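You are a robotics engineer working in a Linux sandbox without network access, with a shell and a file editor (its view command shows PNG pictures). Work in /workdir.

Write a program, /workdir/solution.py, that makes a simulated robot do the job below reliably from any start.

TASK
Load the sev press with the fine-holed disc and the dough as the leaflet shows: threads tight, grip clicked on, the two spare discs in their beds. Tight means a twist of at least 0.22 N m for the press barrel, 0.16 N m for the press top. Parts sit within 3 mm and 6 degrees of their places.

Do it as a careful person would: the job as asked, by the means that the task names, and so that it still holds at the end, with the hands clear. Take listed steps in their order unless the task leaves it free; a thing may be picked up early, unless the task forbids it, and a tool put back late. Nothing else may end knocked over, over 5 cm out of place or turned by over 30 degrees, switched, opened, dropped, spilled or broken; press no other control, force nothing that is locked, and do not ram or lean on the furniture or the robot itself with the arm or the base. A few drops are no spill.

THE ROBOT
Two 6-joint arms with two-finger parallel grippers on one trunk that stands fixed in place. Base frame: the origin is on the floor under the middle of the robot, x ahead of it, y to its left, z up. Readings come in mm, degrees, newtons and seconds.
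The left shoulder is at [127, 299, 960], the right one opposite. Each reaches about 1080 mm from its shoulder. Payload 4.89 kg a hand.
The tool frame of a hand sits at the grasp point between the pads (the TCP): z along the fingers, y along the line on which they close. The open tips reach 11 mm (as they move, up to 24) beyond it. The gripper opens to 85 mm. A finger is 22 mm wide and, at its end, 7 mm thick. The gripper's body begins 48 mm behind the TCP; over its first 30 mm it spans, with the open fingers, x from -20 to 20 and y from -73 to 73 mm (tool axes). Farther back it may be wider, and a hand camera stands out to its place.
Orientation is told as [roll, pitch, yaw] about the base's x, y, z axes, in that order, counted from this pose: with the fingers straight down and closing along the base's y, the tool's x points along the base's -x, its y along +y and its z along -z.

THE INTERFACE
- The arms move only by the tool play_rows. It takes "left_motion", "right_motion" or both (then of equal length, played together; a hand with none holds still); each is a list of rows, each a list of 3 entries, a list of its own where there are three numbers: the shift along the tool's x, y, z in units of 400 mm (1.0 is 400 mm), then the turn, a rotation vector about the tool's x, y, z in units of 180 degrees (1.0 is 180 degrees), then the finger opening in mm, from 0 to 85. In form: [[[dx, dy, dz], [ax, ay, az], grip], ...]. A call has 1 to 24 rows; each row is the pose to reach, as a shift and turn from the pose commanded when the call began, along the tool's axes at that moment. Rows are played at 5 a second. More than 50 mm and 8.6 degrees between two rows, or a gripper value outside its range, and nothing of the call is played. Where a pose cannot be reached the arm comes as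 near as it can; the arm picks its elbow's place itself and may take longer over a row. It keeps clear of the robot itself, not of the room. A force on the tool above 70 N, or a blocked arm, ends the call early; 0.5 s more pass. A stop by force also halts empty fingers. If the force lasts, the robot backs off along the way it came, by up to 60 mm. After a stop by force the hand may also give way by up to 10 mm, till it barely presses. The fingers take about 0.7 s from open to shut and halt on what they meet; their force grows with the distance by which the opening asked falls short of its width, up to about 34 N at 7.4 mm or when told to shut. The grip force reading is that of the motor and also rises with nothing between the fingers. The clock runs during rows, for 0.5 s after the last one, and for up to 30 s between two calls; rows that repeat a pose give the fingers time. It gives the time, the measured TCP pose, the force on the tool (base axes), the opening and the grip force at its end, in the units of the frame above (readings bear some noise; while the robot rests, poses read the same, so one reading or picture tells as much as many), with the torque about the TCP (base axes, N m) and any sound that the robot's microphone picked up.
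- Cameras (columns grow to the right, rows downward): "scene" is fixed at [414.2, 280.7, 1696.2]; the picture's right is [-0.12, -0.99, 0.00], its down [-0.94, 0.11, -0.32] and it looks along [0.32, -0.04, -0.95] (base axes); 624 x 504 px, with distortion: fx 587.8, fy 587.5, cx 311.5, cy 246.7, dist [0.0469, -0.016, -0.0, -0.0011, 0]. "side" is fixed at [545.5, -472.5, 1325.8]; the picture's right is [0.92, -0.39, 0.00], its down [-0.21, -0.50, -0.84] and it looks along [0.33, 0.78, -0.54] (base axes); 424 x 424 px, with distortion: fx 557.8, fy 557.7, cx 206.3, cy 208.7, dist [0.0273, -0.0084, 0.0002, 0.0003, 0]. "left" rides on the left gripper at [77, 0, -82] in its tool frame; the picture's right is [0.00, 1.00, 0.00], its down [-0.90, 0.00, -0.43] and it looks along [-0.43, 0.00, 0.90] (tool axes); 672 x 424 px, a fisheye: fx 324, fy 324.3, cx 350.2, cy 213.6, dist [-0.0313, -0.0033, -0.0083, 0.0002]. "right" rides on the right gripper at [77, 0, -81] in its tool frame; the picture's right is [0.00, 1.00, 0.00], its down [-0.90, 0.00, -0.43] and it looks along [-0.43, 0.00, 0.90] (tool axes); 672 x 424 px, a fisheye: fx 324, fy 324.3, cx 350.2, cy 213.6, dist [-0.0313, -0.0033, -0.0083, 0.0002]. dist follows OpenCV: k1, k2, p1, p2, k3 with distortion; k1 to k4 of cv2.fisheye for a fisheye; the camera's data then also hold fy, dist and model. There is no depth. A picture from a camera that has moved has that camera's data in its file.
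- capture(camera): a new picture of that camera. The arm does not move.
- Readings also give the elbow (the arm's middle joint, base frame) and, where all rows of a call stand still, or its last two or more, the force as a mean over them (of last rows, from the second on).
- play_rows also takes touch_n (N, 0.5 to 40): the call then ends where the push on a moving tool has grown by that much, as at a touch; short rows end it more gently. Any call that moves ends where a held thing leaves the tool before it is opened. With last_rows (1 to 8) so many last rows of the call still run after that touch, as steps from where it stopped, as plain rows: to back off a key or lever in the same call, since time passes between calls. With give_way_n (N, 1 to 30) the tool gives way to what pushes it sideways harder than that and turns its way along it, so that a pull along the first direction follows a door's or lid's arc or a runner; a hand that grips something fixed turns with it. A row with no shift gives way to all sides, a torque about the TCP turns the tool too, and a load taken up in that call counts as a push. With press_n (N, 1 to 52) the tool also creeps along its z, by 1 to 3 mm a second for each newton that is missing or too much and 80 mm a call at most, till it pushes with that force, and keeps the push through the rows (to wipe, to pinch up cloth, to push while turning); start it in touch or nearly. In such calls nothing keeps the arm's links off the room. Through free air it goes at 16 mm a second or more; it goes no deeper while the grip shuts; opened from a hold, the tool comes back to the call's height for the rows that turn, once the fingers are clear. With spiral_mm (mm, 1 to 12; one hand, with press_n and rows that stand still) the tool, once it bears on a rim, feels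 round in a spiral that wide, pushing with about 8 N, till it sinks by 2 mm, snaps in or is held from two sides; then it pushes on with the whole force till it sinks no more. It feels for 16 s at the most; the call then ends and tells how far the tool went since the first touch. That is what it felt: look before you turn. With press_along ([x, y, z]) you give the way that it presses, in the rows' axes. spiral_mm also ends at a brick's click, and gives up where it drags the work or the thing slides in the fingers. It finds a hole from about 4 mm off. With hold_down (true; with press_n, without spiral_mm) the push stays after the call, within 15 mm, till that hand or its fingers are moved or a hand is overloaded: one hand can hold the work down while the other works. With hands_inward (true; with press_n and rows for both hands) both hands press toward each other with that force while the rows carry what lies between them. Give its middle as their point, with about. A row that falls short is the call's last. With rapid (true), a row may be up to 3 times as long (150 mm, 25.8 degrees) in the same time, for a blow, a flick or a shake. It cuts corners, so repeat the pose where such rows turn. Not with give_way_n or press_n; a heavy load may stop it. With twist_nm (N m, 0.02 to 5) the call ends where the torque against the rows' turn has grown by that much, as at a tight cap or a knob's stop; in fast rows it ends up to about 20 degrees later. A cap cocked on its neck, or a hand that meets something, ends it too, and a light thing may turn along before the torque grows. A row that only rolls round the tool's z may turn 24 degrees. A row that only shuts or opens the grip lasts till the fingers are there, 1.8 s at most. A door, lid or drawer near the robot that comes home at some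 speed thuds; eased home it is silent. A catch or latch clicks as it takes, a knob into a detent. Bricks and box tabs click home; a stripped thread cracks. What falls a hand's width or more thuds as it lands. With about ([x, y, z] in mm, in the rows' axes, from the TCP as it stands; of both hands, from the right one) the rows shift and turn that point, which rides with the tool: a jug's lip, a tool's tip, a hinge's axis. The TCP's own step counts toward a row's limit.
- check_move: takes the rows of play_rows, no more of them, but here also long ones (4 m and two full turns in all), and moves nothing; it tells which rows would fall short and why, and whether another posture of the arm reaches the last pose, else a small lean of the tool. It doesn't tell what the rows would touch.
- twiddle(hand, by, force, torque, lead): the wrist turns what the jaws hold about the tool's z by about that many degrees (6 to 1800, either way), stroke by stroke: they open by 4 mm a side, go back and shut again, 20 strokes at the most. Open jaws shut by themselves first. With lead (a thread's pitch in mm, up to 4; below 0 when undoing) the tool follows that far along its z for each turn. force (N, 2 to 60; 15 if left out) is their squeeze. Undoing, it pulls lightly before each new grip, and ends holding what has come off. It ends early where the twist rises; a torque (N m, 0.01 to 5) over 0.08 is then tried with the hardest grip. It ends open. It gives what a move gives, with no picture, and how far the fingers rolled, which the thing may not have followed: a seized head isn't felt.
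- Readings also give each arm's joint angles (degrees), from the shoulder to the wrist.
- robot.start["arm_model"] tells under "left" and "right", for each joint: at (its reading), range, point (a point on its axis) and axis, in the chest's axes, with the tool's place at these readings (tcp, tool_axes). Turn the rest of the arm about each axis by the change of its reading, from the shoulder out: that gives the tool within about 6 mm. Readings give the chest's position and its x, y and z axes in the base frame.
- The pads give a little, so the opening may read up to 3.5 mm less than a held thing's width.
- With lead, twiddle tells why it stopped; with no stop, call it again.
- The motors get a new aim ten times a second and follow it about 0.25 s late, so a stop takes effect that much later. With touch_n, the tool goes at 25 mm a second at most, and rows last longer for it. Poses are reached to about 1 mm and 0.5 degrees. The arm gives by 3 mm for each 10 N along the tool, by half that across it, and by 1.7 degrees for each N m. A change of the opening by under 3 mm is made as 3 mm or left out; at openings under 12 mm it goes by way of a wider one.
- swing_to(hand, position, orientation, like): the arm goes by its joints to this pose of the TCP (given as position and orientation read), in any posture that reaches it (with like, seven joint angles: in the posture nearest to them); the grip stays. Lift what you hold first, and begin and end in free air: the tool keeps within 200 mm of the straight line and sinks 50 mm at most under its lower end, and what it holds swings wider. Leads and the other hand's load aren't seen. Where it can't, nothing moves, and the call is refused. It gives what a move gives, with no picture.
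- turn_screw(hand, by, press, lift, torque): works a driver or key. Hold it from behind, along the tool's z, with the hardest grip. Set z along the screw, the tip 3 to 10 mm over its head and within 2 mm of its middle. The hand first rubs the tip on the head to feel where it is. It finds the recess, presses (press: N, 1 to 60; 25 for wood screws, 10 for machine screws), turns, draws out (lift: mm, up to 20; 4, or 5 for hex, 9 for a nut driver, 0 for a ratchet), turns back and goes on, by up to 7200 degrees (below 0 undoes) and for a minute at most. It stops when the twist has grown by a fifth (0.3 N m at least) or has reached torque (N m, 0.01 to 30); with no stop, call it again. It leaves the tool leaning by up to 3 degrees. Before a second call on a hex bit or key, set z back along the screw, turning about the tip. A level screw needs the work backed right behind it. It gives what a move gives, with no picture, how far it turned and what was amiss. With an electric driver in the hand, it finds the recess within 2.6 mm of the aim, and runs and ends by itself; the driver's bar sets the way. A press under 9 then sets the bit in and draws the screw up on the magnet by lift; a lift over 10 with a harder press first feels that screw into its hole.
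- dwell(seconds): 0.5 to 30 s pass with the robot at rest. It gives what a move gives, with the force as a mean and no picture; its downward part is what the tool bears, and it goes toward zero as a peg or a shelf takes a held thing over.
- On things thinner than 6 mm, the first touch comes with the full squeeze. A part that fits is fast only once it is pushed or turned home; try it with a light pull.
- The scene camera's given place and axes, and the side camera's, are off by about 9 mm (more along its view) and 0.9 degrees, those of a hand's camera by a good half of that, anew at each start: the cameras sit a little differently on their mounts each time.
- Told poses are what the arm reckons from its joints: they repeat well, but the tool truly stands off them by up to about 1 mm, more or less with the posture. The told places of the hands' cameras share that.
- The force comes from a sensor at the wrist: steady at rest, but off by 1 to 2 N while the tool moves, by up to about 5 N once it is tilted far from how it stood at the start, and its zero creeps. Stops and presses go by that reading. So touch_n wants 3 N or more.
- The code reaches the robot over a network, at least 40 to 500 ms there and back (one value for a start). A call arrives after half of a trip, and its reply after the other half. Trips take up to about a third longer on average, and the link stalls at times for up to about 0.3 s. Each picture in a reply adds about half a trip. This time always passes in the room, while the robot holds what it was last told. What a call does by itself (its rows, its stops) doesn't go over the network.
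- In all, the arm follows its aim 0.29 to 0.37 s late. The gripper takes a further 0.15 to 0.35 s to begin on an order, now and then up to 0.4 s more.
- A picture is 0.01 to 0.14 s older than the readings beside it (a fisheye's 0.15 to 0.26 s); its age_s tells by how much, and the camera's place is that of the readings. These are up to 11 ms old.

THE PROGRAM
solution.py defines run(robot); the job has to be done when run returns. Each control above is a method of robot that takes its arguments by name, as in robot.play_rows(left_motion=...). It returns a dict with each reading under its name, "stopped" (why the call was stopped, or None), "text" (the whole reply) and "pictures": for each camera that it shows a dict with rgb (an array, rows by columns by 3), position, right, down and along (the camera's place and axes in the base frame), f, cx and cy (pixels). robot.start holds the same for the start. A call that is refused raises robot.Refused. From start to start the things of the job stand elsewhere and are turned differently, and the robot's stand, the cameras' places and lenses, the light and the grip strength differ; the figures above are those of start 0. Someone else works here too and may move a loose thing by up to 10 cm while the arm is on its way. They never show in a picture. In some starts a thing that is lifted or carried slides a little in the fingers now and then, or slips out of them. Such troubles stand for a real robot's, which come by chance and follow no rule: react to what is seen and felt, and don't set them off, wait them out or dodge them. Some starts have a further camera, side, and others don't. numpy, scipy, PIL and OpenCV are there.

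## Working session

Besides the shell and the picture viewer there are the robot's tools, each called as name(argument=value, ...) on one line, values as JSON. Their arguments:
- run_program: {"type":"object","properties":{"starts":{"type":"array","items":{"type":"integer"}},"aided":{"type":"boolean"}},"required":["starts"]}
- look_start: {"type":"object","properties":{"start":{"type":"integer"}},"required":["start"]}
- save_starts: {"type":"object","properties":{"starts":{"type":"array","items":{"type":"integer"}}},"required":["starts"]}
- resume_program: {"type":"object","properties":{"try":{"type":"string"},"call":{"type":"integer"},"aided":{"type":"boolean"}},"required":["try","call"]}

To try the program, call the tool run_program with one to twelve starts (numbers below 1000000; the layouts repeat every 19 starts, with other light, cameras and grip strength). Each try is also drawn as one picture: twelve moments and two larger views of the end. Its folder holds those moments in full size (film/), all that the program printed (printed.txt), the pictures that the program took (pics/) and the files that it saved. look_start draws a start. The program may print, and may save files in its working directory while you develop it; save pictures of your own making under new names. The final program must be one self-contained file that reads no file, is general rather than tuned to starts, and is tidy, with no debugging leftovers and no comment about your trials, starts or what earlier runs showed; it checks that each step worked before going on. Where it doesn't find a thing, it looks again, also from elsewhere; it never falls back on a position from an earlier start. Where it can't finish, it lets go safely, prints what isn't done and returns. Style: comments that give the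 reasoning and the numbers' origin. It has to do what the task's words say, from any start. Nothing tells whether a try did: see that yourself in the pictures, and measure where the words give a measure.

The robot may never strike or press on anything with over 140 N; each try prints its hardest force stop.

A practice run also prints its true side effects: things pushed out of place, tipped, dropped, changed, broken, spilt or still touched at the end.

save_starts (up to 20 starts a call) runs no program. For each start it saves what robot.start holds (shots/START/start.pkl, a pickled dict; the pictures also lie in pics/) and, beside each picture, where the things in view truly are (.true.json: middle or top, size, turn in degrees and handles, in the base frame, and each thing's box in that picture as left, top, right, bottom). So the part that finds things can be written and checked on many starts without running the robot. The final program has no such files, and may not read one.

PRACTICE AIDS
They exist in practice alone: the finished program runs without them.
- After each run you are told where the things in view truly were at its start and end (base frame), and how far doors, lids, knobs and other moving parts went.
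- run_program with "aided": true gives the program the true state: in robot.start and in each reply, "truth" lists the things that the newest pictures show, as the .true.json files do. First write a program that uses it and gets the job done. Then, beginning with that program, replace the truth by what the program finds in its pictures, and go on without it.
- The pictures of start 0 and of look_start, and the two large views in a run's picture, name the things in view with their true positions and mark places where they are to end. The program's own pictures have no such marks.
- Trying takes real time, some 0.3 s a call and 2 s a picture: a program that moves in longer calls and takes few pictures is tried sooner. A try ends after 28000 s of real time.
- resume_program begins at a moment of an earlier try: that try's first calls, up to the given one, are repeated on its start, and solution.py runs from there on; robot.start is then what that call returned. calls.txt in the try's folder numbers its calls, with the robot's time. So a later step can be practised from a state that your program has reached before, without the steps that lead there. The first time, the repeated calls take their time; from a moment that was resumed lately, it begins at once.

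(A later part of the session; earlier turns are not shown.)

```bash
cd /workdir && cat src/g_work.py
```

```text
# ---------------------------------------------------------------- taking, carrying and fitting

# How a part is held: the jaws' reading, the height on the part's axis that comes between the pads,
# and how far the tips reach past that point.
Hold = namedtuple("Hold", "width height past")
HOLDS = {"ring": Hold(56.3, 14.5, 4),  # by its round neck, clear of the six-sided foot
         "barrel": Hold(49.5, 90, 15),  # any deeper, and its rim would meet the knuckles
         "dough": Hold(37.4, 42, 10),  # 3 mm short of its width; see `pinch`
         "plunger": Hold(12, 97, 12),
         "top": Hold(57.3, 12, 2.5),  # barely, since the rod comes up through it towards the palm
         "grip": Hold(41.6, 25, 10),
         **{disc.name: Hold(48.8, 1.2, 3.2) for disc in DISCS.values()}}
LYING_HOLDS = {"barrel": Hold(49.5, 66, 8), "dough": Hold(37.4, 33, 7), "plunger": Hold(12, 62, 7),
               "top": Hold(57.3, 7, 8), "grip": Hold(41.6, 25, 8)}
OTHER_LYING_HEIGHTS = {"barrel": (40, 88, 17), "dough": (15, 45), "plunger": (42, 24, 85)}  # for tight spots
DEEP_TOP_HOLD = Hold(57.3, 8, 5)  # for when there is no rod
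Grasp = namedtuple("Grasp", "hold yaw lean flipped aside", defaults=(0, False, 0))  # aside: off the pads' middle

# Place, yaw and lean of the tool for seeing the table's working area from 300 mm above it.
VIEWPOINTS = [((700, 400), 0, 0), ((700, 100), 0, 0), ((870, 130), 0, 10), ((880, 400), 0, 5)]
OTHER_VIEWPOINTS = [((790, 440), -70, -10), ((780, 230), -70, -5), ((760, 100), 70, -5), ((760, 440), 70, 0)]
# Where a part that has caught on a rim is tried next; the seats have about 0.9 mm of play.
FEELING_OFFSETS = np.vstack([circle(1.0, 0, corners=6), circle(2.0, 0, corners=12)])
PITCH = 2.0  # of both threads
LOADED_STAND_CENTRE = (-25, 0, 14)  # the press, in the pocket, weighs nearly as much as the stand
STAND_RECESSES = STAND._replace(solids=[])  # these are sharp, while its outer edges are rounded


def as_grasped(part, pose, grasp):
    """The same part in the same place; end for end if the grasp is flipped, and turned like the hand if
    it is round and stands."""
    if grasp.flipped:
        return end_for_end(part, pose)
    if part.period or is_lying(part, pose):
        return pose
    return Pose(pose.p, pose.tipping @ (tool_axes(grasp.yaw) if pose.tilt > 90 else turn(grasp.yaw * UP)))


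def lying_hold(part):
    if part.name not in LYING_HOLDS:
        raise Trouble(f"the {part.name} cannot be set upright")
    return LYING_HOLDS[part.name]


def jaw_gap(hold):
    """The opening with which the jaws go round a part; more round the soft dough and the thin rod."""
    return hold.width + (14 if hold.width > 40 else 22)


def fingertips_at(point, yaw, lean):
    """The tool's pose that puts the tips of the shut fingers at the point."""
    axes = tool_axes(yaw, lean)
    return Pose(point - tip_reach(0) * axes[:, 2], axes)


class Worker:
    """The left hand's skills."""

    def __init__(self, robot):
        self.hand, self.scene = Hand(robot, "left"), Scene()
        self.loose = [*DISCS.values(), RING, BARREL, DOUGH, PLUNGER, TOP, GRIP]
        self.fitted = [STAND]
        self.held = None  # the part in the hand
        self.in_hand = self.as_taken = None  # its pose in the tool's axes, now and at first
        self.taken_from = None  # where it stood
        self.failed_yaw = {}  # of each part's last grasp that didn't hold
        self.let_go_at = {}  # where each part was when it last left the hand
        self.overrun = np.zeros(3)  # how far the hand went on after what stopped it

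    # ---- moving and looking

    def load(self):
        return self.in_hand.of(body(self.held)) if self.held else None

    def travel(self, goal):
        hand, start = self.hand, self.hand.pose
        stopped = hand.play(self.scene.route(start, goal, max(hand.width, hand.opening), self.load()))
        way = (hand.pose.p - start.p) * (1, 1, 0)
        self.overrun = unit(way) * min(norm(way), 45 if stopped else 0)  # a stop comes 0.3 s late
        if stopped or norm(hand.pose.p - goal.p) > 8:
            raise Trouble(f"the hand did not arrive ({stopped})")

    def look_from(self, tool, room):
        """A picture with the open hand at that pose, or so much higher that it has this room."""
        if self.scene.clearance(self.hand.pose, 85, self.scene.obstacles()) < 4:
            self.hand.lift(25, step=8)  # the fingers have no room to open down there
        self.hand.opening = 85
        self.travel(self.scene.clear_over(tool, room, 85))
        return self.hand.look()

    def overview(self, viewpoints, height=300.0):
        return [self.look_from(Pose(vec(*place, self.scene.table + height), tool_axes(yaw, lean)), 18)
                for place, yaw, lean in viewpoints]

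    def inspect(self, point, yaws=(-60, 60)):
        """Close views from unlike sides, beginning with the nearest."""
        yaws = sorted(yaws, key=lambda yaw: abs(yaw - self.hand.pose.yaw))
        return [self.look_from(Pose(point + 45 * UP, tool_axes(yaw)), 18) for yaw in yaws]

    def calibrate(self):
        """Fits the stand and the camera's mount together. Views with the hand turned both ways show the
        mount's shift, views from two heights its tilt. The high ones also tell where it is safe to go low.
        Sight hardly tells the table's height from the camera's, so that is felt."""
        self.hand.mount[:6], self.scene = 0, Scene()
        far = self.overview(VIEWPOINTS)
        try:
            stand = find_stand(far)
        except Trouble:
            far = self.overview(OTHER_VIEWPOINTS)
            stand = find_stand(far)
        x, y, _ = stand.p
        views = self.overview([((x, y + 17), 90, 0), ((x - 40, y), 0, 20), ((x, y - 17), -90, 0)], 200)
        stand, match = calibrate_roughly(far + views, stand)
        if match < 0.75:
            raise Trouble("the views of the stand disagree")
        self.scene.table = stand.p[2]
        self.scene.note(STAND, stand)
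        self.scene.update(far, [*self.loose, LEAFLET])
        views += self.inspect(stand.p + (STAND_HEIGHT + 10) * UP, (-90, 0, 90))
        flat_spot = stand.of((np.mean([*BED_X.values()]), 32, STAND_HEIGHT))
        excess = self.feel_top(flat_spot)
        self.hand.lift(25)
        stand, match = fit(far + views, STAND_RECESSES, stand.raised(excess), SLIDE_SPIN, (8, 6, 4, 3, 2, 2), True)
        if match < 0.7 or abs(excess) > 6:
            raise Trouble("the views of the stand disagree")
        self.scene.shift_table(stand.p[2] - self.scene.table)
        self.scene.note(STAND, stand)

    def hide(self, views, parts):
        for view, part in itertools.product(views, parts):
            if part.name in self.scene.poses:
                view.hide(self.scene.points[part.name])

    def find(self, part):
        """The part's pose. If that isn't known, the table is looked over, from other sides too."""
        for viewpoints in (VIEWPOINTS, OTHER_VIEWPOINTS):
            if part.name not in self.scene.poses:
                self.survey(part, self.overview(viewpoints))
        if part.name not in self.scene.poses:
            raise Trouble(f"the {part.name} is not to be seen")
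        return self.scene.poses[part.name]

    def survey(self, part, views):
        """Finds the loose parts anew. This one may have fallen and lie anyhow, so each place where it
        might be gets a close look, till one leaves no doubt."""
        scene = self.scene
        self.check_stand(views)
        spots = [middle(part, scene.poses.pop(part.name))] if part.name in scene.update(views, self.loose) else []
        if part.name in self.let_go_at:
            spots.append(self.let_go_at[part.name])
        self.hide(views, [*self.loose, LEAFLET] + [STAND] * (part is GRIP))  # the stand is reddish too
        spots += [spot for spot in stray_spots(views, part, scene.table) if can_reach(spot)][:3]
        best, looked_at = LEAST_MATCH, []
        for spot in spots:
            if best < 0.76 and can_reach(spot) and all(norm((spot - other)[:2]) > 25 for other in looked_at):
                looked_at.append(spot)
                match, pose = self.look_closely(part, spot)
                if match > best:
                    best = match
                    scene.claim(part, pose)

    def look_closely(self, part, spot):
        """The best match and pose of the part near a spot."""
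        scene, points = self.scene, self.scene.obstacles([part])
        levels = list(scene.table + vec(0, BOARD_HEIGHT, POST_HEIGHT, STAND_HEIGHT))
        highest = points[norm((points - spot)[:, :2]) < 45, 2].max(initial=levels[-1])
        levels += [highest] * int(highest > levels[-1] + 5)
        views = self.inspect(vec(*spot[:2], highest + body(part)[:, 2].max() + 10), (-80, 0, 80))
        self.hide(views, [other for other in self.loose + self.fitted[1:] if other is not part and not is_disc(other)])
        for match, pose in fallen_poses(views, part, spot, levels):
            if not is_disc(part):
                return match + faintness(part, pose), pose
            read, pose, likeness = max((read_disc(view, pose) for view in views), key=lambda guess: guess[2])
            if read is part and likeness > 0.3:
                return match, pose
        return 0.0, None

    def check_stand(self, views):
        """Sees that the stand is where it was, to within what a single view errs."""
        old = self.scene.poses["stand"]
        self.hide(views, self.fitted[1:])
        pose, match = locate(views, STAND, old)
        if match < 0.5 or norm(pose.p - old.p) > 4 or abs(wrap(pose.yaw - old.yaw)) > 2.5:
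            raise StandMoved("the stand is not where it was")

    def refind_stand(self):
        """Finds the stand from afar, and then closely. What is fitted has gone along with it."""
        views, old = self.overview(VIEWPOINTS), self.scene.poses["stand"]
        guesses = [old, *likely_places(views, STAND, resting(STAND, self.scene.table), 3)]
        pose, match = max((locate(views, STAND, g) for g in guesses if abs(wrap(g.yaw - old.yaw)) < 90),
                          key=lambda found: found[1])
        if match > 0.5:
            self.move_stand(pose)
            views = self.inspect(pose.p + (STAND_HEIGHT + 10) * UP, (-90, 0, 90))
            self.hide(views, self.fitted[1:])
            pose, match = locate(views, STAND, pose)
        if match < LEAST_MATCH:
            raise Trouble("the stand is not to be seen")
        self.move_stand(pose)

    def move_stand(self, pose):
        change = pose @ self.scene.poses["stand"].inverse()
        for part in self.fitted:
            self.scene.note(part, change @ self.scene.poses[part.name])

    # ---- taking a part

    def tool_for(self, part, pose, grasp):
        """The tool's pose for a grasp. Over a lying part the yaw counts from its axis."""
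        hold, lean = grasp.hold, np.radians(grasp.lean)
        point = as_grasped(part, pose, grasp).of((0, 0, hold.height))
        corner = hold.past * np.cos(lean) + 11 * abs(np.sin(lean))  # of a tip, below that point
        if is_lying(part, pose):
            axes = tool_axes(wrap(grasp.yaw + pose.heading), grasp.lean)
        else:
            axes = pose.tipping @ tool_axes(grasp.yaw, grasp.lean)
            point[2] += 0 if is_disc(part) else corner - hold.past
        floor = pose.of(body(part))[:, 2].min() - DISC_HEIGHT * is_disc(part)  # a disc is drawn by its upper face
        if not (is_disc(part) and abs(floor - self.scene.table - POST_HEIGHT) < 0.5):  # a post is narrower
            point[2] = max(point[2], floor + 0.3 + corner)
        return Pose(point - axes @ (grasp.aside, 0, tip_reach(hold.width) - hold.past), axes)

    def plan(self, part, grasps, targets, rise, receivers=()):
        """The least awkward pair of a grasp and one of the (penalty, pose) at which the part may end."""
        pose, opening = self.scene.poses[part.name], jaw_gap(grasps[0].hold)
        round_part, round_target = self.scene.obstacles([part]), self.scene.obstacles([part, *receivers])
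        tools = [self.tool_for(part, pose, grasp) for grasp in grasps]
        # The hand comes straight down, so its jaws have to be nearly level.
        costs = vec(*(self.scene.cost(t, opening, round_part, 45) if abs(t.R[2, 1]) < 0.15 else np.inf for t in tools))
        costs += [4 * abs(grasp.aside) for grasp in grasps]
        if part.name in self.failed_yaw:
            costs += [15 * np.cos(np.radians(tool.yaw - self.failed_yaw[part.name])) ** 2 for tool in tools]
        least, best = np.inf, None
        for index in np.argsort(costs):
            tool_on_part = as_grasped(part, pose, grasps[index]).inverse() @ tools[index]
            for penalty, target in targets:
                if costs[index] + penalty + 8 < least:  # no pose costs less than 8
                    total = costs[index] + penalty + self.scene.cost(target @ tool_on_part, opening, round_target, rise)
                    if total < least:
                        least, best = total, (grasps[index], target)
        if best is None:
            raise NoRoom(part)
        return best

    def confirm(self, part, views):
        """Notes where the part is now, since it may have been moved."""
        pose, match = locate(views, part, self.scene.poses.pop(part.name))
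        if is_disc(part):
            read, pose, likeness = read_disc(views[0], pose)
            match *= read is part and likeness > 0.3
        if match + faintness(part, pose) < LEAST_MATCH - 0.1:  # less will do where it is expected
            raise Trouble(f"the {part.name} is not where it was")
        self.scene.note(part, pose)
        return pose

    def take(self, part, grasp):
        hand = self.hand
        hover = self.tool_for(part, self.scene.poses[part.name], grasp)
        pose = self.confirm(part, [self.look_from(hover.at_height(self.scene.points[part.name][:, 2].max() + 42), 8)])
        tool = self.tool_for(part, pose, grasp)
        hand.opening = jaw_gap(grasp.hold)
        hand.move(within_reach(tool.at_height(hand.pose.p[2])), step=2)
        if hand.move(tool.raised(4), step=5, touch_n=5):
            raise Trouble(f"the hand met something over the {part.name}")
        # The tips reach 3 mm farther as they shut on a disc; they should just brush what it lies on.
        if is_disc(part) and hand.lower_to(tool.p[2] - 4):
            pose = pose.at_height(hand.pose.p[2] - tip_reach(hand.width)) if pose.tilt < 1 else pose
            tool = tool.at_height(hand.pose.p[2] + 1.6)
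        hand.move(tool)
        self.grip(part, grasp.hold)
        self.taken_from = as_grasped(part, pose, grasp)
        in_hand = hand.pose.inverse() @ self.taken_from
        self.in_hand = in_hand.shifted(in_hand.of((0, 0, grasp.hold.height)) * (0, -1, 0))  # the jaws centre it
        self.held, self.as_taken = part, self.in_hand
        self.scene.forget(part)
        if hand.lift(12):
            raise Trouble(f"the {part.name} did not come up")

    def grip(self, part, hold):
        hand = self.hand
        if part is DOUGH:
            firm = self.pinch(hold.width)
        else:
            hand.open_to(hold.width - 9)  # 7.4 mm short gives the full force
            firm = not hand.stopped and abs(hand.width - hold.width) < 3.5 and hand.squeeze > 1
        if not firm:
            self.failed_yaw[part.name] = hand.pose.yaw
            hand.open_to(jaw_gap(hold))
            raise Trouble(f"the jaws did not get hold of the {part.name}")

    def pinch(self, opening):
        """Closes lightly on the dough and tells whether that will bear its weight, which takes 1.4 N. It
        is spoilt when squeezed to under 30 mm, and stalled jaws go up to 7.4 mm past the opening asked."""
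        for _ in range(3):
            self.hand.open_to(opening + 10)
            self.hand.ease_shut(opening)
            if self.hand.mean_squeeze() > 1.4:
                return True
        return False

    def fetch(self, part, seat, rise, hold=None, receivers=None):
        """Takes the part in a way that suits its seat, and carries it to so far above that. Gives the seat,
        turned as the part is."""
        if self.find(part).tilt > 135:
            self.lay_down(part)
            self.scene.poses.pop(part.name)  # it settles on its side in its own way
        if is_lying(part, self.find(part)):
            self.stand_up(part)
        tilt = self.find(part).tilt
        if tilt > 90:
            raise Trouble(f"the {part.name} is upside down")
        # Leaning lengthens the reach by 4 mm a degree. A flat disc is too thin for that.
        leans = (0, -15, 15, -25, 25) if tilt > 25 else (0,) if is_disc(part) else (0, 10, 20, 30)
        grasps = [Grasp(hold or HOLDS[part.name], yaw, lean, aside=aside) for yaw in range(-150, 151, 10)
                  for lean in leans for aside in ((0, -7, 7) if is_disc(part) else (0,))]
        targets = [(0, seat.spun(angle)) for angle in range(0, 360, part.period or 20)]
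        grasp, target = self.plan(part, grasps, targets, rise, receivers or self.fitted)
        self.take(part, grasp)
        self.carry(target, rise)
        return target

    def stand_up(self, part, ends=None):
        """Takes a lying part with the hand leaning one way and sets it on end by leaning the other way."""
        grasps = [Grasp(lying_hold(part), yaw, lean, flipped) for yaw in (0, 180)
                  for lean in (-60, -55, -45, -30, 30) for flipped in ends or {False, part.name in ENDS_ALIKE}]
        poses = [upright(self.scene.table * UP, yaw) for yaw in range(0, 360, 30)]
        self.tip_over(part, grasps, self.scene.free_places(part, poses))

    def lay_down(self, part):
        """The first half of turning a part over, since near the table the hand can lean through 90
        degrees only. The part is laid where the grasp for the second half has room too."""
        scene, hold, flipped = self.scene, lying_hold(part), part.name in ENDS_ALIKE
        lying = resting(part, scene.table, 86 if part is TOP else 90)[0]  # the top's boss would tip it back
        others, targets = scene.obstacles([part]), []
        second = [Grasp(hold, yaw + 180 * flipped, lean, flipped) for yaw, lean in ((180, 30), (0, -50))]
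        for penalty, pose in scene.free_places(part, [lying.spun(yaw) for yaw in range(0, 360, 30)]):
            penalty += min(scene.cost(self.tool_for(part, pose, grasp), jaw_gap(hold), others, 45) for grasp in second)
            targets += [(penalty, pose), (penalty, pose @ upright((0, 0, 0), 180))]
        if is_lying(part, scene.poses[part.name]):
            grasps = [Grasp(hold._replace(height=height), yaw, lean) for yaw in (0, 180) for lean in range(-48, 49, 8)
                      for height in (hold.height, *OTHER_LYING_HEIGHTS.get(part.name, ()))]
        else:
            grasps = [Grasp(hold, yaw, lean) for yaw in range(-150, 151, 30) for lean in (-60, -55, -45, 30, 45)]
        self.tip_over(part, grasps, targets)

    def tip_over(self, part, grasps, targets):
        grasp, target = self.plan(part, grasps, targets, 60)
        self.take(part, grasp)
        self.put_down(target)

    def make_room(self, part):
        """Gets a part out of a tight spot. If it lies, an upright hand may still have room to lift it out."""
        try:
            with contextlib.suppress(NoRoom):
                if is_lying(part, self.scene.poses[part.name]):
                    return self.lay_down(part)
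            self.shove(part)
        finally:
            self.scene.poses.pop(part.name, None)

    def plan_shove(self, part):
        """The pose of the shut fingers and the shift that takes the part farthest from the things round it."""
        scene = self.scene
        centre, points, others = middle(part, scene.poses[part.name]), scene.points[part.name], scene.obstacles([part])
        floor = points[:, 2].min()
        walls, best = cKDTree(others[others[:, 2] > floor + 3, :2]), (-np.inf, None, None)
        for way, distance, yaw in itertools.product(circle(1, 0, corners=24), (20, 35, 50), range(-90, 91, 30)):
            room = walls.query(np.linspace(centre, centre + distance * way, 6)[:, :2])[0]
            behind = -12 if is_disc(part) else ((centre - points) @ way).max() + 16
            tool = fingertips_at(np.minimum(centre, (np.inf, np.inf, floor + 18)) - behind * way, yaw, 0)
            shift = (distance + 6 * (behind > 0)) * way  # with the gap from the fingers to the part
            if room.min() > room[0] - 2 and room[-1] > best[0] and scene.inland(centre + distance * way) > 12:
                worth = room[-1] - max(scene.cost(t, 0, others, 40) for t in (tool, tool.shifted(shift))) / 10
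                best = max(best, (worth, tool, shift), key=lambda choice: choice[0])
        if best[1] is None:
            raise Trouble(f"the {part.name} cannot be freed")
        return best[1:]

    def shove(self, part):
        """Slides a part into the open: a disc by pressing on its face, anything else from behind."""
        hand, (tool, shift) = self.hand, self.plan_shove(part)
        self.travel(self.scene.clear_over(tool.raised(40), 17, hand.width))
        hand.open_to(0)
        if is_disc(part):
            hand.lower_to(tool.p[2] - 10, step=3)
            hand.play([hand.aim] * 4, press_n=4)
            hand.move(hand.aim.shifted(shift), step=2.5, press_n=4)
        elif not hand.lower_to(tool.p[2], step=3):
            hand.move(hand.aim.shifted(shift), step=2.5, touch_n=5)
        hand.lift(40)

    # ---- with a part in the hand

    def holding(self):
        hand = self.hand
        if self.held is DOUGH:
            return hand.squeeze > 0.7 or hand.mean_squeeze() > 0.5
        return self.held and hand.squeeze > 1 and hand.width > hand.opening + 3

    def tool_at(self, target):
        """The tool's pose that puts the held part at the target."""
        return target @ self.in_hand.inverse()

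    def check_hold(self):
        """Feels that the part is still held and looks how. Gives the view, without the part."""
        hand, part = self.hand, self.held
        if not self.holding():
            raise Trouble(f"the {part.name} has slipped out")
        view = hand.look()
        self.in_hand = slid_to(view, SQUEEZED_DOUGH if part is DOUGH else part, hand.pose, self.in_hand)
        view.hide((hand.pose @ self.in_hand).of(body(part)))
        return view

    def carry(self, target, height):
        """Brings the held part to so far above the target. It stays low till it is a hand's span from
        there: from a height, a part that slips out would bounce off the table."""
        hand, goal = self.hand, within_reach(self.tool_at(target.raised(height)))
        way = (goal.p - hand.pose.p) * (1, 1, 0)
        if goal.p[2] > hand.pose.p[2] + 80 and norm(way) > 150:
            near = goal.shifted(-110 * unit(way)).at_height(hand.pose.p[2] + 10)
            self.travel(self.scene.clear_over(near, 17, hand.width, self.load()))
        self.travel(goal)
        view = self.check_hold()
        if over_stand(self.scene.poses["stand"], target.p):
            self.check_stand([view])

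    def insert(self, target, depth):
        """Lowers the held part into a seat of that depth, and gives how far above its target it ends.
        Where it catches on the rim, it is lifted and tried a little aside: rubbing would drag the light
        stand along."""
        hand = self.hand
        spins = (0, 3.5, -3.5) if self.held.period else (0,)  # the jaws may have turned it as they shut
        for count, trial in enumerate([*map(target.spun, spins), *map(target.shifted, FEELING_OFFSETS)]):
            tool = self.tool_at(trial)
            hand.settle(tool.raised(depth + 3), self.in_hand.p)
            if self.holding():
                hand.lower_to(tool.p[2] - (3 if self.held is DOUGH else 5))
            short = hand.pose.p[2] - tool.p[2]
            if short < depth / 2 and self.holding():
                return short
            hand.lift(3)
            if count % 6 == 0 or not self.holding():
                self.check_hold()
        raise Trouble(f"the {self.held.name} does not go in")

    def put_down(self, target):
        """The hand takes the pose that was planned, even if the part has slid since: no other is known to
        have room. A part that is set down a little askew settles by itself."""
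        hand, part = self.hand, self.held
        self.carry(target @ self.as_taken.inverse() @ self.in_hand, 22)
        left_to_go = hand.pose.of(self.load())[:, 2].min() - target.of(body(part))[:, 2].min()
        tool = hand.aim.raised(-left_to_go)
        if not hand.move(tool.raised(7), step=5, touch_n=5):
            # The lightly held dough slides in the jaws sooner than it is felt.
            hand.lower_to(tool.p[2] - (2 if part is DOUGH else 6))
        if not (hand.stopped or part is DOUGH) or not self.holding():
            raise Trouble(f"the {part.name} was not set down")
        self.scene.note(part, target.shifted((hand.pose.of(self.in_hand.p) - target.p) * (1, 1, 0)))
        self.release()

    def release(self, by=14.0):
        self.let_go_at[self.held.name] = middle(self.held, self.hand.pose @ self.in_hand) - self.overrun
        self.hand.open_to(self.hand.width + by)
        self.held = None

    def let_go(self):
        """After trouble: puts what is still held back where it stood, or failing that, right below."""
        if self.holding():
            with contextlib.suppress(Trouble):
                self.put_down(self.taken_from)
        if self.holding():
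            self.hand.lower_to(self.scene.table, step=3)
        if self.held:
            self.release()

    # ---- turning and pushing

    def screw_on(self, part, torque):
        """Turns a part that rests on its thread clockwise till it is tight."""
        hand, hold = self.hand, HOLDS[part.name]
        tool = self.tool_for(part, self.scene.poses[part.name], Grasp(hold, 150))
        hand.opening = jaw_gap(hold)
        self.travel(within_reach(tool.at_height(hand.pose.p[2])))
        if hand.move(tool.raised(3), step=5, touch_n=5):
            raise Trouble(f"the hand met something over the {part.name}")
        for _ in range(8):  # three turns seat it, and it may take one more to catch the thread
            hand.settle(tool)
            self.grip(part, hold)
            height = hand.pose.p[2]
            # The thread runs at 0.04 N m; a regrip alone changes the reading by up to 0.1.
            seated = hand.move(hand.aim.spun(-250), sweep=6, press_n=5, twist_nm=0.14)
            tool = tool.raised(-np.clip(height - hand.pose.p[2], 0, PITCH * 250 / 360))
            tight = seated and self.tighten(torque)
            hand.open_to(jaw_gap(hold))
            hand.lift(3)  # takes back the push
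            if tight:
                return
        raise Trouble(f"the {part.name} does not tighten")

    def tighten(self, torque):
        """Turns on in small steps and reads the torque at rest. It climbs slowly over the last 25
        degrees of a thread, then by 0.1 N m a degree."""
        hand = self.hand
        end = max(hand.pose.yaw - 70, -155)
        while hand.torque[2] < torque and hand.pose.yaw > end:
            angle = -4 if hand.torque[2] < 0.18 else -1.5
            hand.play([hand.aim.spun(angle / 2)] + [hand.aim.spun(angle)] * 2)
        return hand.torque[2] >= torque

    def feel_top(self, point):
        """Sets the shut fingertips on what should end at this point. Gives how much higher they meet it;
        they go 8 mm lower at most."""
        hand = self.hand
        tools = [fingertips_at(point, 0, lean) for lean in (0, 3, 6, 10)]
        tool = next((t for t in tools if stretch(t.raised(10)) < FULL_STRETCH), tools[-1])
        self.travel(within_reach(tool.raised(32)))
        hand.open_to(0)
        if not hand.move(tool.raised(6), step=5, touch_n=3):
            hand.lower_to(tool.p[2] - 8)
        return hand.pose.p[2] - tool.p[2]

    def push_stand(self, shift):
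        """Slides the stand along one of its axes with the shut fingers. They push towards its centre of
        weight, so that it hardly turns."""
        hand, scene, stand = self.hand, self.scene, self.scene.poses["stand"]
        inward = max([*np.eye(3)[:2], *-np.eye(3)[:2]], key=lambda axis: stand.R @ axis @ shift)
        way = stand.R @ inward
        shift = way * (way @ shift)
        face = stand.of(np.where(inward, -inward * (STAND_LENGTH, STAND_WIDTH, 0) / 2, LOADED_STAND_CENTRE))
        tools = [fingertips_at(face - 24 * way, yaw, lean)
                 for yaw in range(-150, 151, 15) for lean in range(-30, 31, 15)]
        near, far = scene.obstacles() - 10 * way, scene.obstacles(self.fitted) - shift
        costs = [scene.cost(tool, 0, np.vstack([near, far]), 40) for tool in tools]
        if min(costs) == np.inf:
            raise Trouble("there is no room to push the stand")
        tool = tools[np.argmin(costs)]
        self.travel(within_reach(tool.at_height(hand.pose.p[2])))
        hand.open_to(0)
        self.travel(tool.raised(30))
        if hand.lower_to(tool.p[2], force=5, step=4) or not hand.move(tool.shifted(25 * way), step=2, touch_n=3):
            raise Trouble("the fingers did not come to the stand's side")
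        hand.move(hand.aim.shifted(shift + 6 * way), step=2.5)  # the arm gives 6 mm before the stand slides
        self.move_stand(stand.shifted(shift))
        hand.move(hand.aim.shifted(-15 * way), step=4)
        self.travel(within_reach(hand.pose.at_height(stand.p[2] + 260)))
        self.refind_stand()
```

```bash
cd /workdir && cat src/h_job.py
```

```text
# ---------------------------------------------------------------- the job

# Heights above the ring's underside. Each thread first bears 6 mm (three turns) short of its seat.
THREAD_TRAVEL = 6.0
TOP_SKIRT, GRIP_SOCKET = 11.0, 12.5  # how far each goes over what it is put on
BARREL_SEAT = LIP_HEIGHT + DISC_HEIGHT
BARREL_RIM = BARREL_SEAT + BARREL_HEIGHT
PLUNGER_SEAT = BARREL_SEAT + DOUGH_HEIGHT
PLUNGER_LEFT_AT = PLUNGER_SEAT + 12  # clear of the dough, even if the rod has slid in the jaws
ROD_TIP = PLUNGER_SEAT + PLUNGER_HEIGHT
TOP_SEAT, GRIP_SEAT = BARREL_RIM - TOP_SKIRT, ROD_TIP - GRIP_SOCKET
ROD_HOLD = TOP_SEAT + TOP_HEIGHT + 16  # where a 22 mm finger fits between top and grip
# Twice what counts as tight (0.22 and 0.16 N m), since the reading includes friction elsewhere.
BARREL_TORQUE, TOP_TORQUE = 0.5, 0.38

# `felt`: only the action can tell that it worked, by a torque or a click; the check then adds to that.
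Step = namedtuple("Step", "name action check felt", defaults=(False,))


class Job(Worker):
    """The leaflet's steps. Each has an action, and a check that looks or feels whether it worked."""

    def __init__(self, robot):
        super().__init__(robot)
        self.right = Hand(robot, "right")
        self.barrel_end = None  # the one that points up, if that is known
        self.stand_home = None

    def in_stand(self, x, depth):
        return self.scene.poses["stand"] @ upright((x, 0, STAND_HEIGHT - depth))

    def in_press(self, height):
        return self.scene.poses["ring"].raised(height)

    def disc_seat(self, kind):
        """The disc's pose in its seat, and the height of the rim round it."""
        if kind in BED_X:
            return self.in_stand(BED_X[kind], BED_DEPTH), self.in_stand(0, 0).p[2]
        return self.in_press(LIP_HEIGHT), self.in_press(RING_HEIGHT).p[2]

    # ---- checks

    def seat_views(self, part, seat):
        self.scene.points["seat"] = seat.of(surface(part))
        views = self.inspect(seat.p + body(part)[:, 2].max() * UP)
        del self.scene.points["seat"]
        return views

    def accept(self, part, pose):
        if part in self.loose:
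            self.loose.remove(part)
            self.fitted.append(part)
        self.scene.note(part, pose)

    def check_seat(self, part, seat, buried=0.0, slack=2.2):
        """Sees that the part is at its seat's height, and takes the press's axis from it."""
        views, shape = self.seat_views(part, seat), above(part, buried)
        pose, match = fit(views, shape, next(search(views, shape, [seat], 3 + slack, ways=np.eye(3))), SHIFT)
        if match < 0.5 or abs(pose.p[2] - seat.p[2]) > slack:
            self.check_stand(views)
            raise Trouble(f"the {part.name} is not in its place")
        self.accept(part, pose.at_height(seat.p[2]))
        self.scene.note(RING, pose.at_height(self.scene.poses["ring"].p[2]))

    def check_disc(self, kind):
        """Feels that the disc lies flat in its seat. The bare seat is 2.4 mm lower; a disc that rides on
        the rim is 2 mm higher at its middle, and is nudged in."""
        disc, (seat, rim) = DISCS[kind], self.disc_seat(kind)
        self.check_stand([self.look_from(Pose(seat.p + 75 * UP, tool_axes(0)), 10)])
        excess = self.feel_top(seat.p + DISC_HEIGHT * UP)
        if excess > 1.3:
            self.centre_disc(seat.at_height(rim).p)
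            excess = self.feel_top(seat.p + DISC_HEIGHT * UP)
        self.hand.lift(25, step=8)
        if abs(excess) > 1.3:
            raise Trouble(f"the {disc.name} is not in its place")
        self.accept(disc, seat)
        if disc.period:
            self.align_disc(disc, seat)

    def check_dough(self):
        """Looks down the bore for the dough's upper end. The hand is beside it, which needs no more reach."""
        seat, axes = self.in_press(BARREL_SEAT), tool_axes(90)
        self.scene.points["seat"] = self.in_press(BARREL_RIM - 30).of(surface(DOUGH))  # it might have stuck
        view = self.look_from(Pose(self.in_press(BARREL_RIM + 45).p - CAMERA_PLACE[0] * axes[:, 0], axes), 10)
        del self.scene.points["seat"]
        _, match = locate([view], Part("dough's end", [circle(19.5, DOUGH_HEIGHT - 1)]), seat, 3)
        if match < 0.45:  # the empty bore matches about 0.3
            raise Trouble("the dough is not in its place")
        self.accept(DOUGH, seat)

    # ---- actions

    def lay_disc(self, kind):
        """The jaws don't fit in a seat with the disc, so they stop over the rim and let it down from
        there. They open no wider than the seat, and so guide it."""
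        hand, (seat, rim) = self.hand, self.disc_seat(kind)
        target = self.fetch(DISCS[kind], seat.at_height(rim + 2), 22)
        tool = self.tool_at(target)
        tool = tool.raised(rim - tips_height(tool, hand.width))
        hand.move(tool.raised(5), step=5)
        hand.settle(tool.raised(1), self.in_hand.p, within=0.45)
        self.release(3.2)
        hand.lift(10)

    def centre_disc(self, point):
        """Shuts the jaws to the seat's width, just over its rim, along two ways."""
        hand = self.hand
        for yaw in (-45, 45):
            tool = Pose(point + (tip_reach(50) + 0.7) * UP, tool_axes(yaw))
            self.travel(tool.raised(25))
            hand.open_to(75)
            if not hand.move(tool, step=3, touch_n=3):
                hand.open_to(50)
                hand.open_to(56)

    def align_disc(self, disc, seat):
        """Turns a disc, with the fingertips on its face, till it lies like the pattern drawn in its bed."""
        hand = self.hand
        for _ in range(3):
            view = self.look_from(Pose(seat.p + 50 * UP, tool_axes(0)), 10)
            read, pose, _ = read_disc(view, locate([view], disc, seat, 2)[0])
            error = wrap(pose.yaw - seat.yaw, disc.period)
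            if read is not disc or abs(error) < 3.5:
                return
            tool = Pose(seat.p + (DISC_HEIGHT + tip_reach(25)) * UP, tool_axes(0))
            hand.open_to(25)  # as far out on the face as the tips fit
            hand.settle(tool.raised(4))
            hand.lower_to(tool.p[2] - 3)
            hand.play([hand.aim] * 4, press_n=5)
            hand.move(hand.aim.spun(-error), sweep=2, press_n=5)
            hand.lift(25)

    def seat_ring(self):
        self.insert(self.fetch(RING, self.in_stand(POCKET_X, POCKET_DEPTH), 28), POCKET_DEPTH)
        self.release(10)

    def try_top_on_barrel(self):
        """Tries the top on the standing barrel, without turning it, and puts it back. On the barrel's
        upper end its thread bears; on the other end it sinks on."""
        barrel = self.confirm(BARREL, self.inspect(self.scene.poses["barrel"].p + BARREL_HEIGHT * UP))
        bearing = barrel.raised(BARREL_HEIGHT - TOP_SKIRT + THREAD_TRAVEL)
        short = self.insert(self.fetch(TOP, bearing, 22, DEEP_TOP_HOLD, [BARREL]), TOP_SKIRT - THREAD_TRAVEL)
        self.barrel_end = "upper" if short > -3 else "lower"
        self.hand.lift(28, step=3)
        self.put_down(self.taken_from)

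    def set_barrel(self):
        """The barrel's ends look alike and both fit the ring, but only one takes the top."""
        self.find(TOP)
        if is_lying(BARREL, self.find(BARREL)):
            self.barrel_end = None
            self.stand_up(BARREL)
        if not self.barrel_end:
            self.try_top_on_barrel()
        if self.barrel_end == "lower":
            self.barrel_end = None
            self.lay_down(BARREL)
            self.stand_up(BARREL, [True])
            self.barrel_end = "upper"
        bearing = BARREL_SEAT + THREAD_TRAVEL
        self.insert(self.fetch(BARREL, self.in_press(bearing), 25), RING_HEIGHT - bearing)
        self.release()

    def load_dough(self):
        # The rim would wedge the tips shut on the dough, so they stop 4 mm above it.
        depth = HOLDS["dough"].height - HOLDS["dough"].past - 7
        target = self.fetch(DOUGH, self.in_press(BARREL_RIM - depth), depth + 20)
        extra = self.in_press(BARREL_RIM + 7).p[2] - tips_height(self.tool_at(target), self.hand.width)
        self.insert(target.raised(extra), depth - extra)
        self.release()

    def set_plunger(self):
        """Two mm down the bore it becomes a push fit, of about 10 N."""
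        target = self.fetch(PLUNGER, self.in_press(BARREL_RIM - 2), 22)
        self.insert(target, 3)
        self.hand.push_to(self.tool_at(target).p[2] + 2 - BARREL_RIM + PLUNGER_LEFT_AT, 25)
        self.release(28)

    def push_plunger(self):
        left_to_go = self.feel_top(self.in_press(PLUNGER_LEFT_AT + PLUNGER_HEIGHT).p) + PLUNGER_LEFT_AT - PLUNGER_SEAT
        self.hand.push_to(self.hand.pose.p[2] - left_to_go, 25)

    def set_top(self):
        to_tip = ROD_TIP - TOP_SEAT - THREAD_TRAVEL
        target = self.fetch(TOP, self.in_press(TOP_SEAT + THREAD_TRAVEL), to_tip + 16)
        self.insert(target.raised(to_tip - TOP_SKIRT - 10), 10)
        self.hand.lower_to(self.tool_at(target).p[2] + 9, step=4)
        self.insert(target, TOP_SKIRT - THREAD_TRAVEL)
        self.release()

    def set_grip(self):
        self.hand.snapped = False
        self.insert(self.fetch(GRIP, self.in_press(GRIP_SEAT), GRIP_SOCKET + 16), GRIP_SOCKET)
        self.release()

    def bring_stand_into_reach(self):
        """If the rod is beyond the right arm's reach, slides the stand nearer by the shortest free way."""
        stand, rod = self.scene.poses["stand"], self.in_press(ROD_HOLD).p
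        if right_hand_on(rod):
            return
        self.stand_home = self.stand_home or stand
        others = self.scene.obstacles(self.fitted)
        others = others[~over_stand(stand, others, 5)]
        for distance, way in itertools.product(range(8, 120, 4), [*stand.R.T[:2], *-stand.R.T[:2]]):
            if right_hand_on(rod + (distance - 6) * way) and not over_stand(stand, others - distance * way).any():
                self.push_stand(distance * way)
                return self.check_seat(GRIP, self.in_press(GRIP_SEAT))
        raise Trouble("the right hand cannot reach the rod")

    def return_stand(self):
        way_back = self.stand_home.p - self.scene.poses["stand"].p if self.stand_home else np.zeros(3)
        if norm(way_back) > 8:
            self.push_stand(way_back)
            self.check_seat(GRIP, self.in_press(GRIP_SEAT - 1))

    def click_grip(self):
        """The click takes more force than the plunger's fit and the dough bear, so the right hand holds
        the rod against it."""
        left, right = self.hand, self.right
        if left.snapped:
            return
        self.bring_stand_into_reach()
        tool = right_hand_on(self.in_press(ROD_HOLD).p)
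        if not tool:
            raise Trouble("the right hand cannot reach the rod")
        before, rest = tool.shifted(-70 * tool.R[:, 2]), right.aim
        self.feel_top(self.in_press(GRIP_SEAT + GRIP_HEIGHT).p)
        lowest = left.pose.p[2] - 7  # the plunger springs back by 5 mm, no more
        right.opening = 40
        try:
            if right.move(before, step=30, sweep=6) or right.move(tool, step=4, touch_n=8):
                raise Trouble("the right hand met something")
            right.open_to(0)
            if abs(right.width - HOLDS["plunger"].width) > 3:
                raise Trouble("the right hand missed the rod")
            while not left.snapped and left.pose.p[2] > lowest and left.force[2] < 50:
                self.squeeze_between_hands(2.3)
            self.squeeze_between_hands(-left.force[2])
        finally:
            right.open_to(40)
            left.lift(30)
            right.move(before, step=8)
            right.move(rest, step=30, sweep=6)
        if not left.snapped:
            raise Trouble("the grip does not click")

    def squeeze_between_hands(self, force):
        """Adds this force, the left hand down and the right up. An arm gives 0.65 mm a newton along its
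        tool and 0.24 across it, so the rod stays where it is."""
        left, right, shares = self.hand, self.right, force * vec(0.4, 0.8, 1, 1)
        reply = left.robot.play_rows(left_motion=left.rows([left.aim.raised(-0.65 * share) for share in shares]),
                                     right_motion=right.rows([right.aim.raised(0.24 * share) for share in shares]))
        left.read(reply)
        right.read(reply)

    # ---- the order

    def steps(self):
        def disc(kind):
            return lambda: self.lay_disc(kind), lambda: self.check_disc(kind)

        def at(part, height, **options):
            return lambda: self.check_seat(part, self.in_press(height), **options)

        return [
            Step("finding the stand", self.calibrate, lambda: None, True),
            Step("star disc into its bed", *disc("star")),
            Step("slotted disc into its bed", *disc("slotted")),
            Step("ring into the stand", self.seat_ring,
                 lambda: self.check_seat(RING, self.in_stand(POCKET_X, POCKET_DEPTH), POCKET_DEPTH)),
            Step("fine-holed disc into the ring", *disc("fine-holed")),
            Step("barrel into the ring", self.set_barrel, at(BARREL, BARREL_SEAT + THREAD_TRAVEL, buried=7)),
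            Step("barrel screwed tight", lambda: self.screw_on(BARREL, BARREL_TORQUE),
                 at(BARREL, BARREL_SEAT, buried=13), True),
            Step("dough into the barrel", self.load_dough, self.check_dough),
            Step("plunger into the barrel", self.set_plunger, at(PLUNGER, PLUNGER_LEFT_AT, buried=6, slack=11)),
            Step("plunger down onto the dough", self.push_plunger, at(PLUNGER, PLUNGER_SEAT, buried=6)),
            Step("top over the rod", self.set_top, at(TOP, TOP_SEAT + THREAD_TRAVEL)),
            Step("top screwed tight", lambda: self.screw_on(TOP, TOP_TORQUE), at(TOP, TOP_SEAT), True),
            Step("grip onto the rod", self.set_grip, at(GRIP, GRIP_SEAT)),
            Step("grip clicked on", self.click_grip, at(GRIP, GRIP_SEAT - 1), True),
            Step("stand back in its place", self.return_stand, lambda: None, True)]

    def goes_well(self, name, deed):
        try:
            deed()
        except (Trouble, self.hand.robot.Refused) as trouble:
            print(f"{name}: {trouble}")
            self.let_go()
            if isinstance(trouble, StandMoved):
                self.goes_well(name, self.refind_stand)
            if isinstance(trouble, NoRoom):
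                self.goes_well(name, functools.partial(self.make_room, trouble.part))
            return False
        return True

    def attempt(self, step):
        """Up to eight tries. The check follows trouble too: a part may have slipped into its very seat."""
        for _ in range(8):
            if (self.goes_well(step.name, step.action) or not step.felt) and self.goes_well(step.name, step.check):
                return True
        return False


def run(robot):
    job = Job(robot)
    job.right.move(Pose(vec(480, -330, 1080), tool_axes(0)), step=40)  # beside its shoulder, out of the way
    steps = job.steps()
    while steps and job.attempt(steps[0]):
        steps.pop(0)
    with contextlib.suppress(Trouble):
        job.travel(Pose(vec(600, 400, job.scene.table + 300), tool_axes(0)))
    print("Not done: " + "; ".join(step.name for step in steps) if steps else "The sev press is loaded.")
```

```bash
cd /workdir && awk '{ if ($0 ~ /^ *[0-9]+/) print }' runs/081_start91/calls.txt | cut -c1-200 | sed -n '1,3p'; grep -n "twiddle" runs/081_start91/calls.txt | cut -c1-200
```

```text
1 2.4 s play_rows
2 5.3 s play_rows
3 6.2 s play_rows
```

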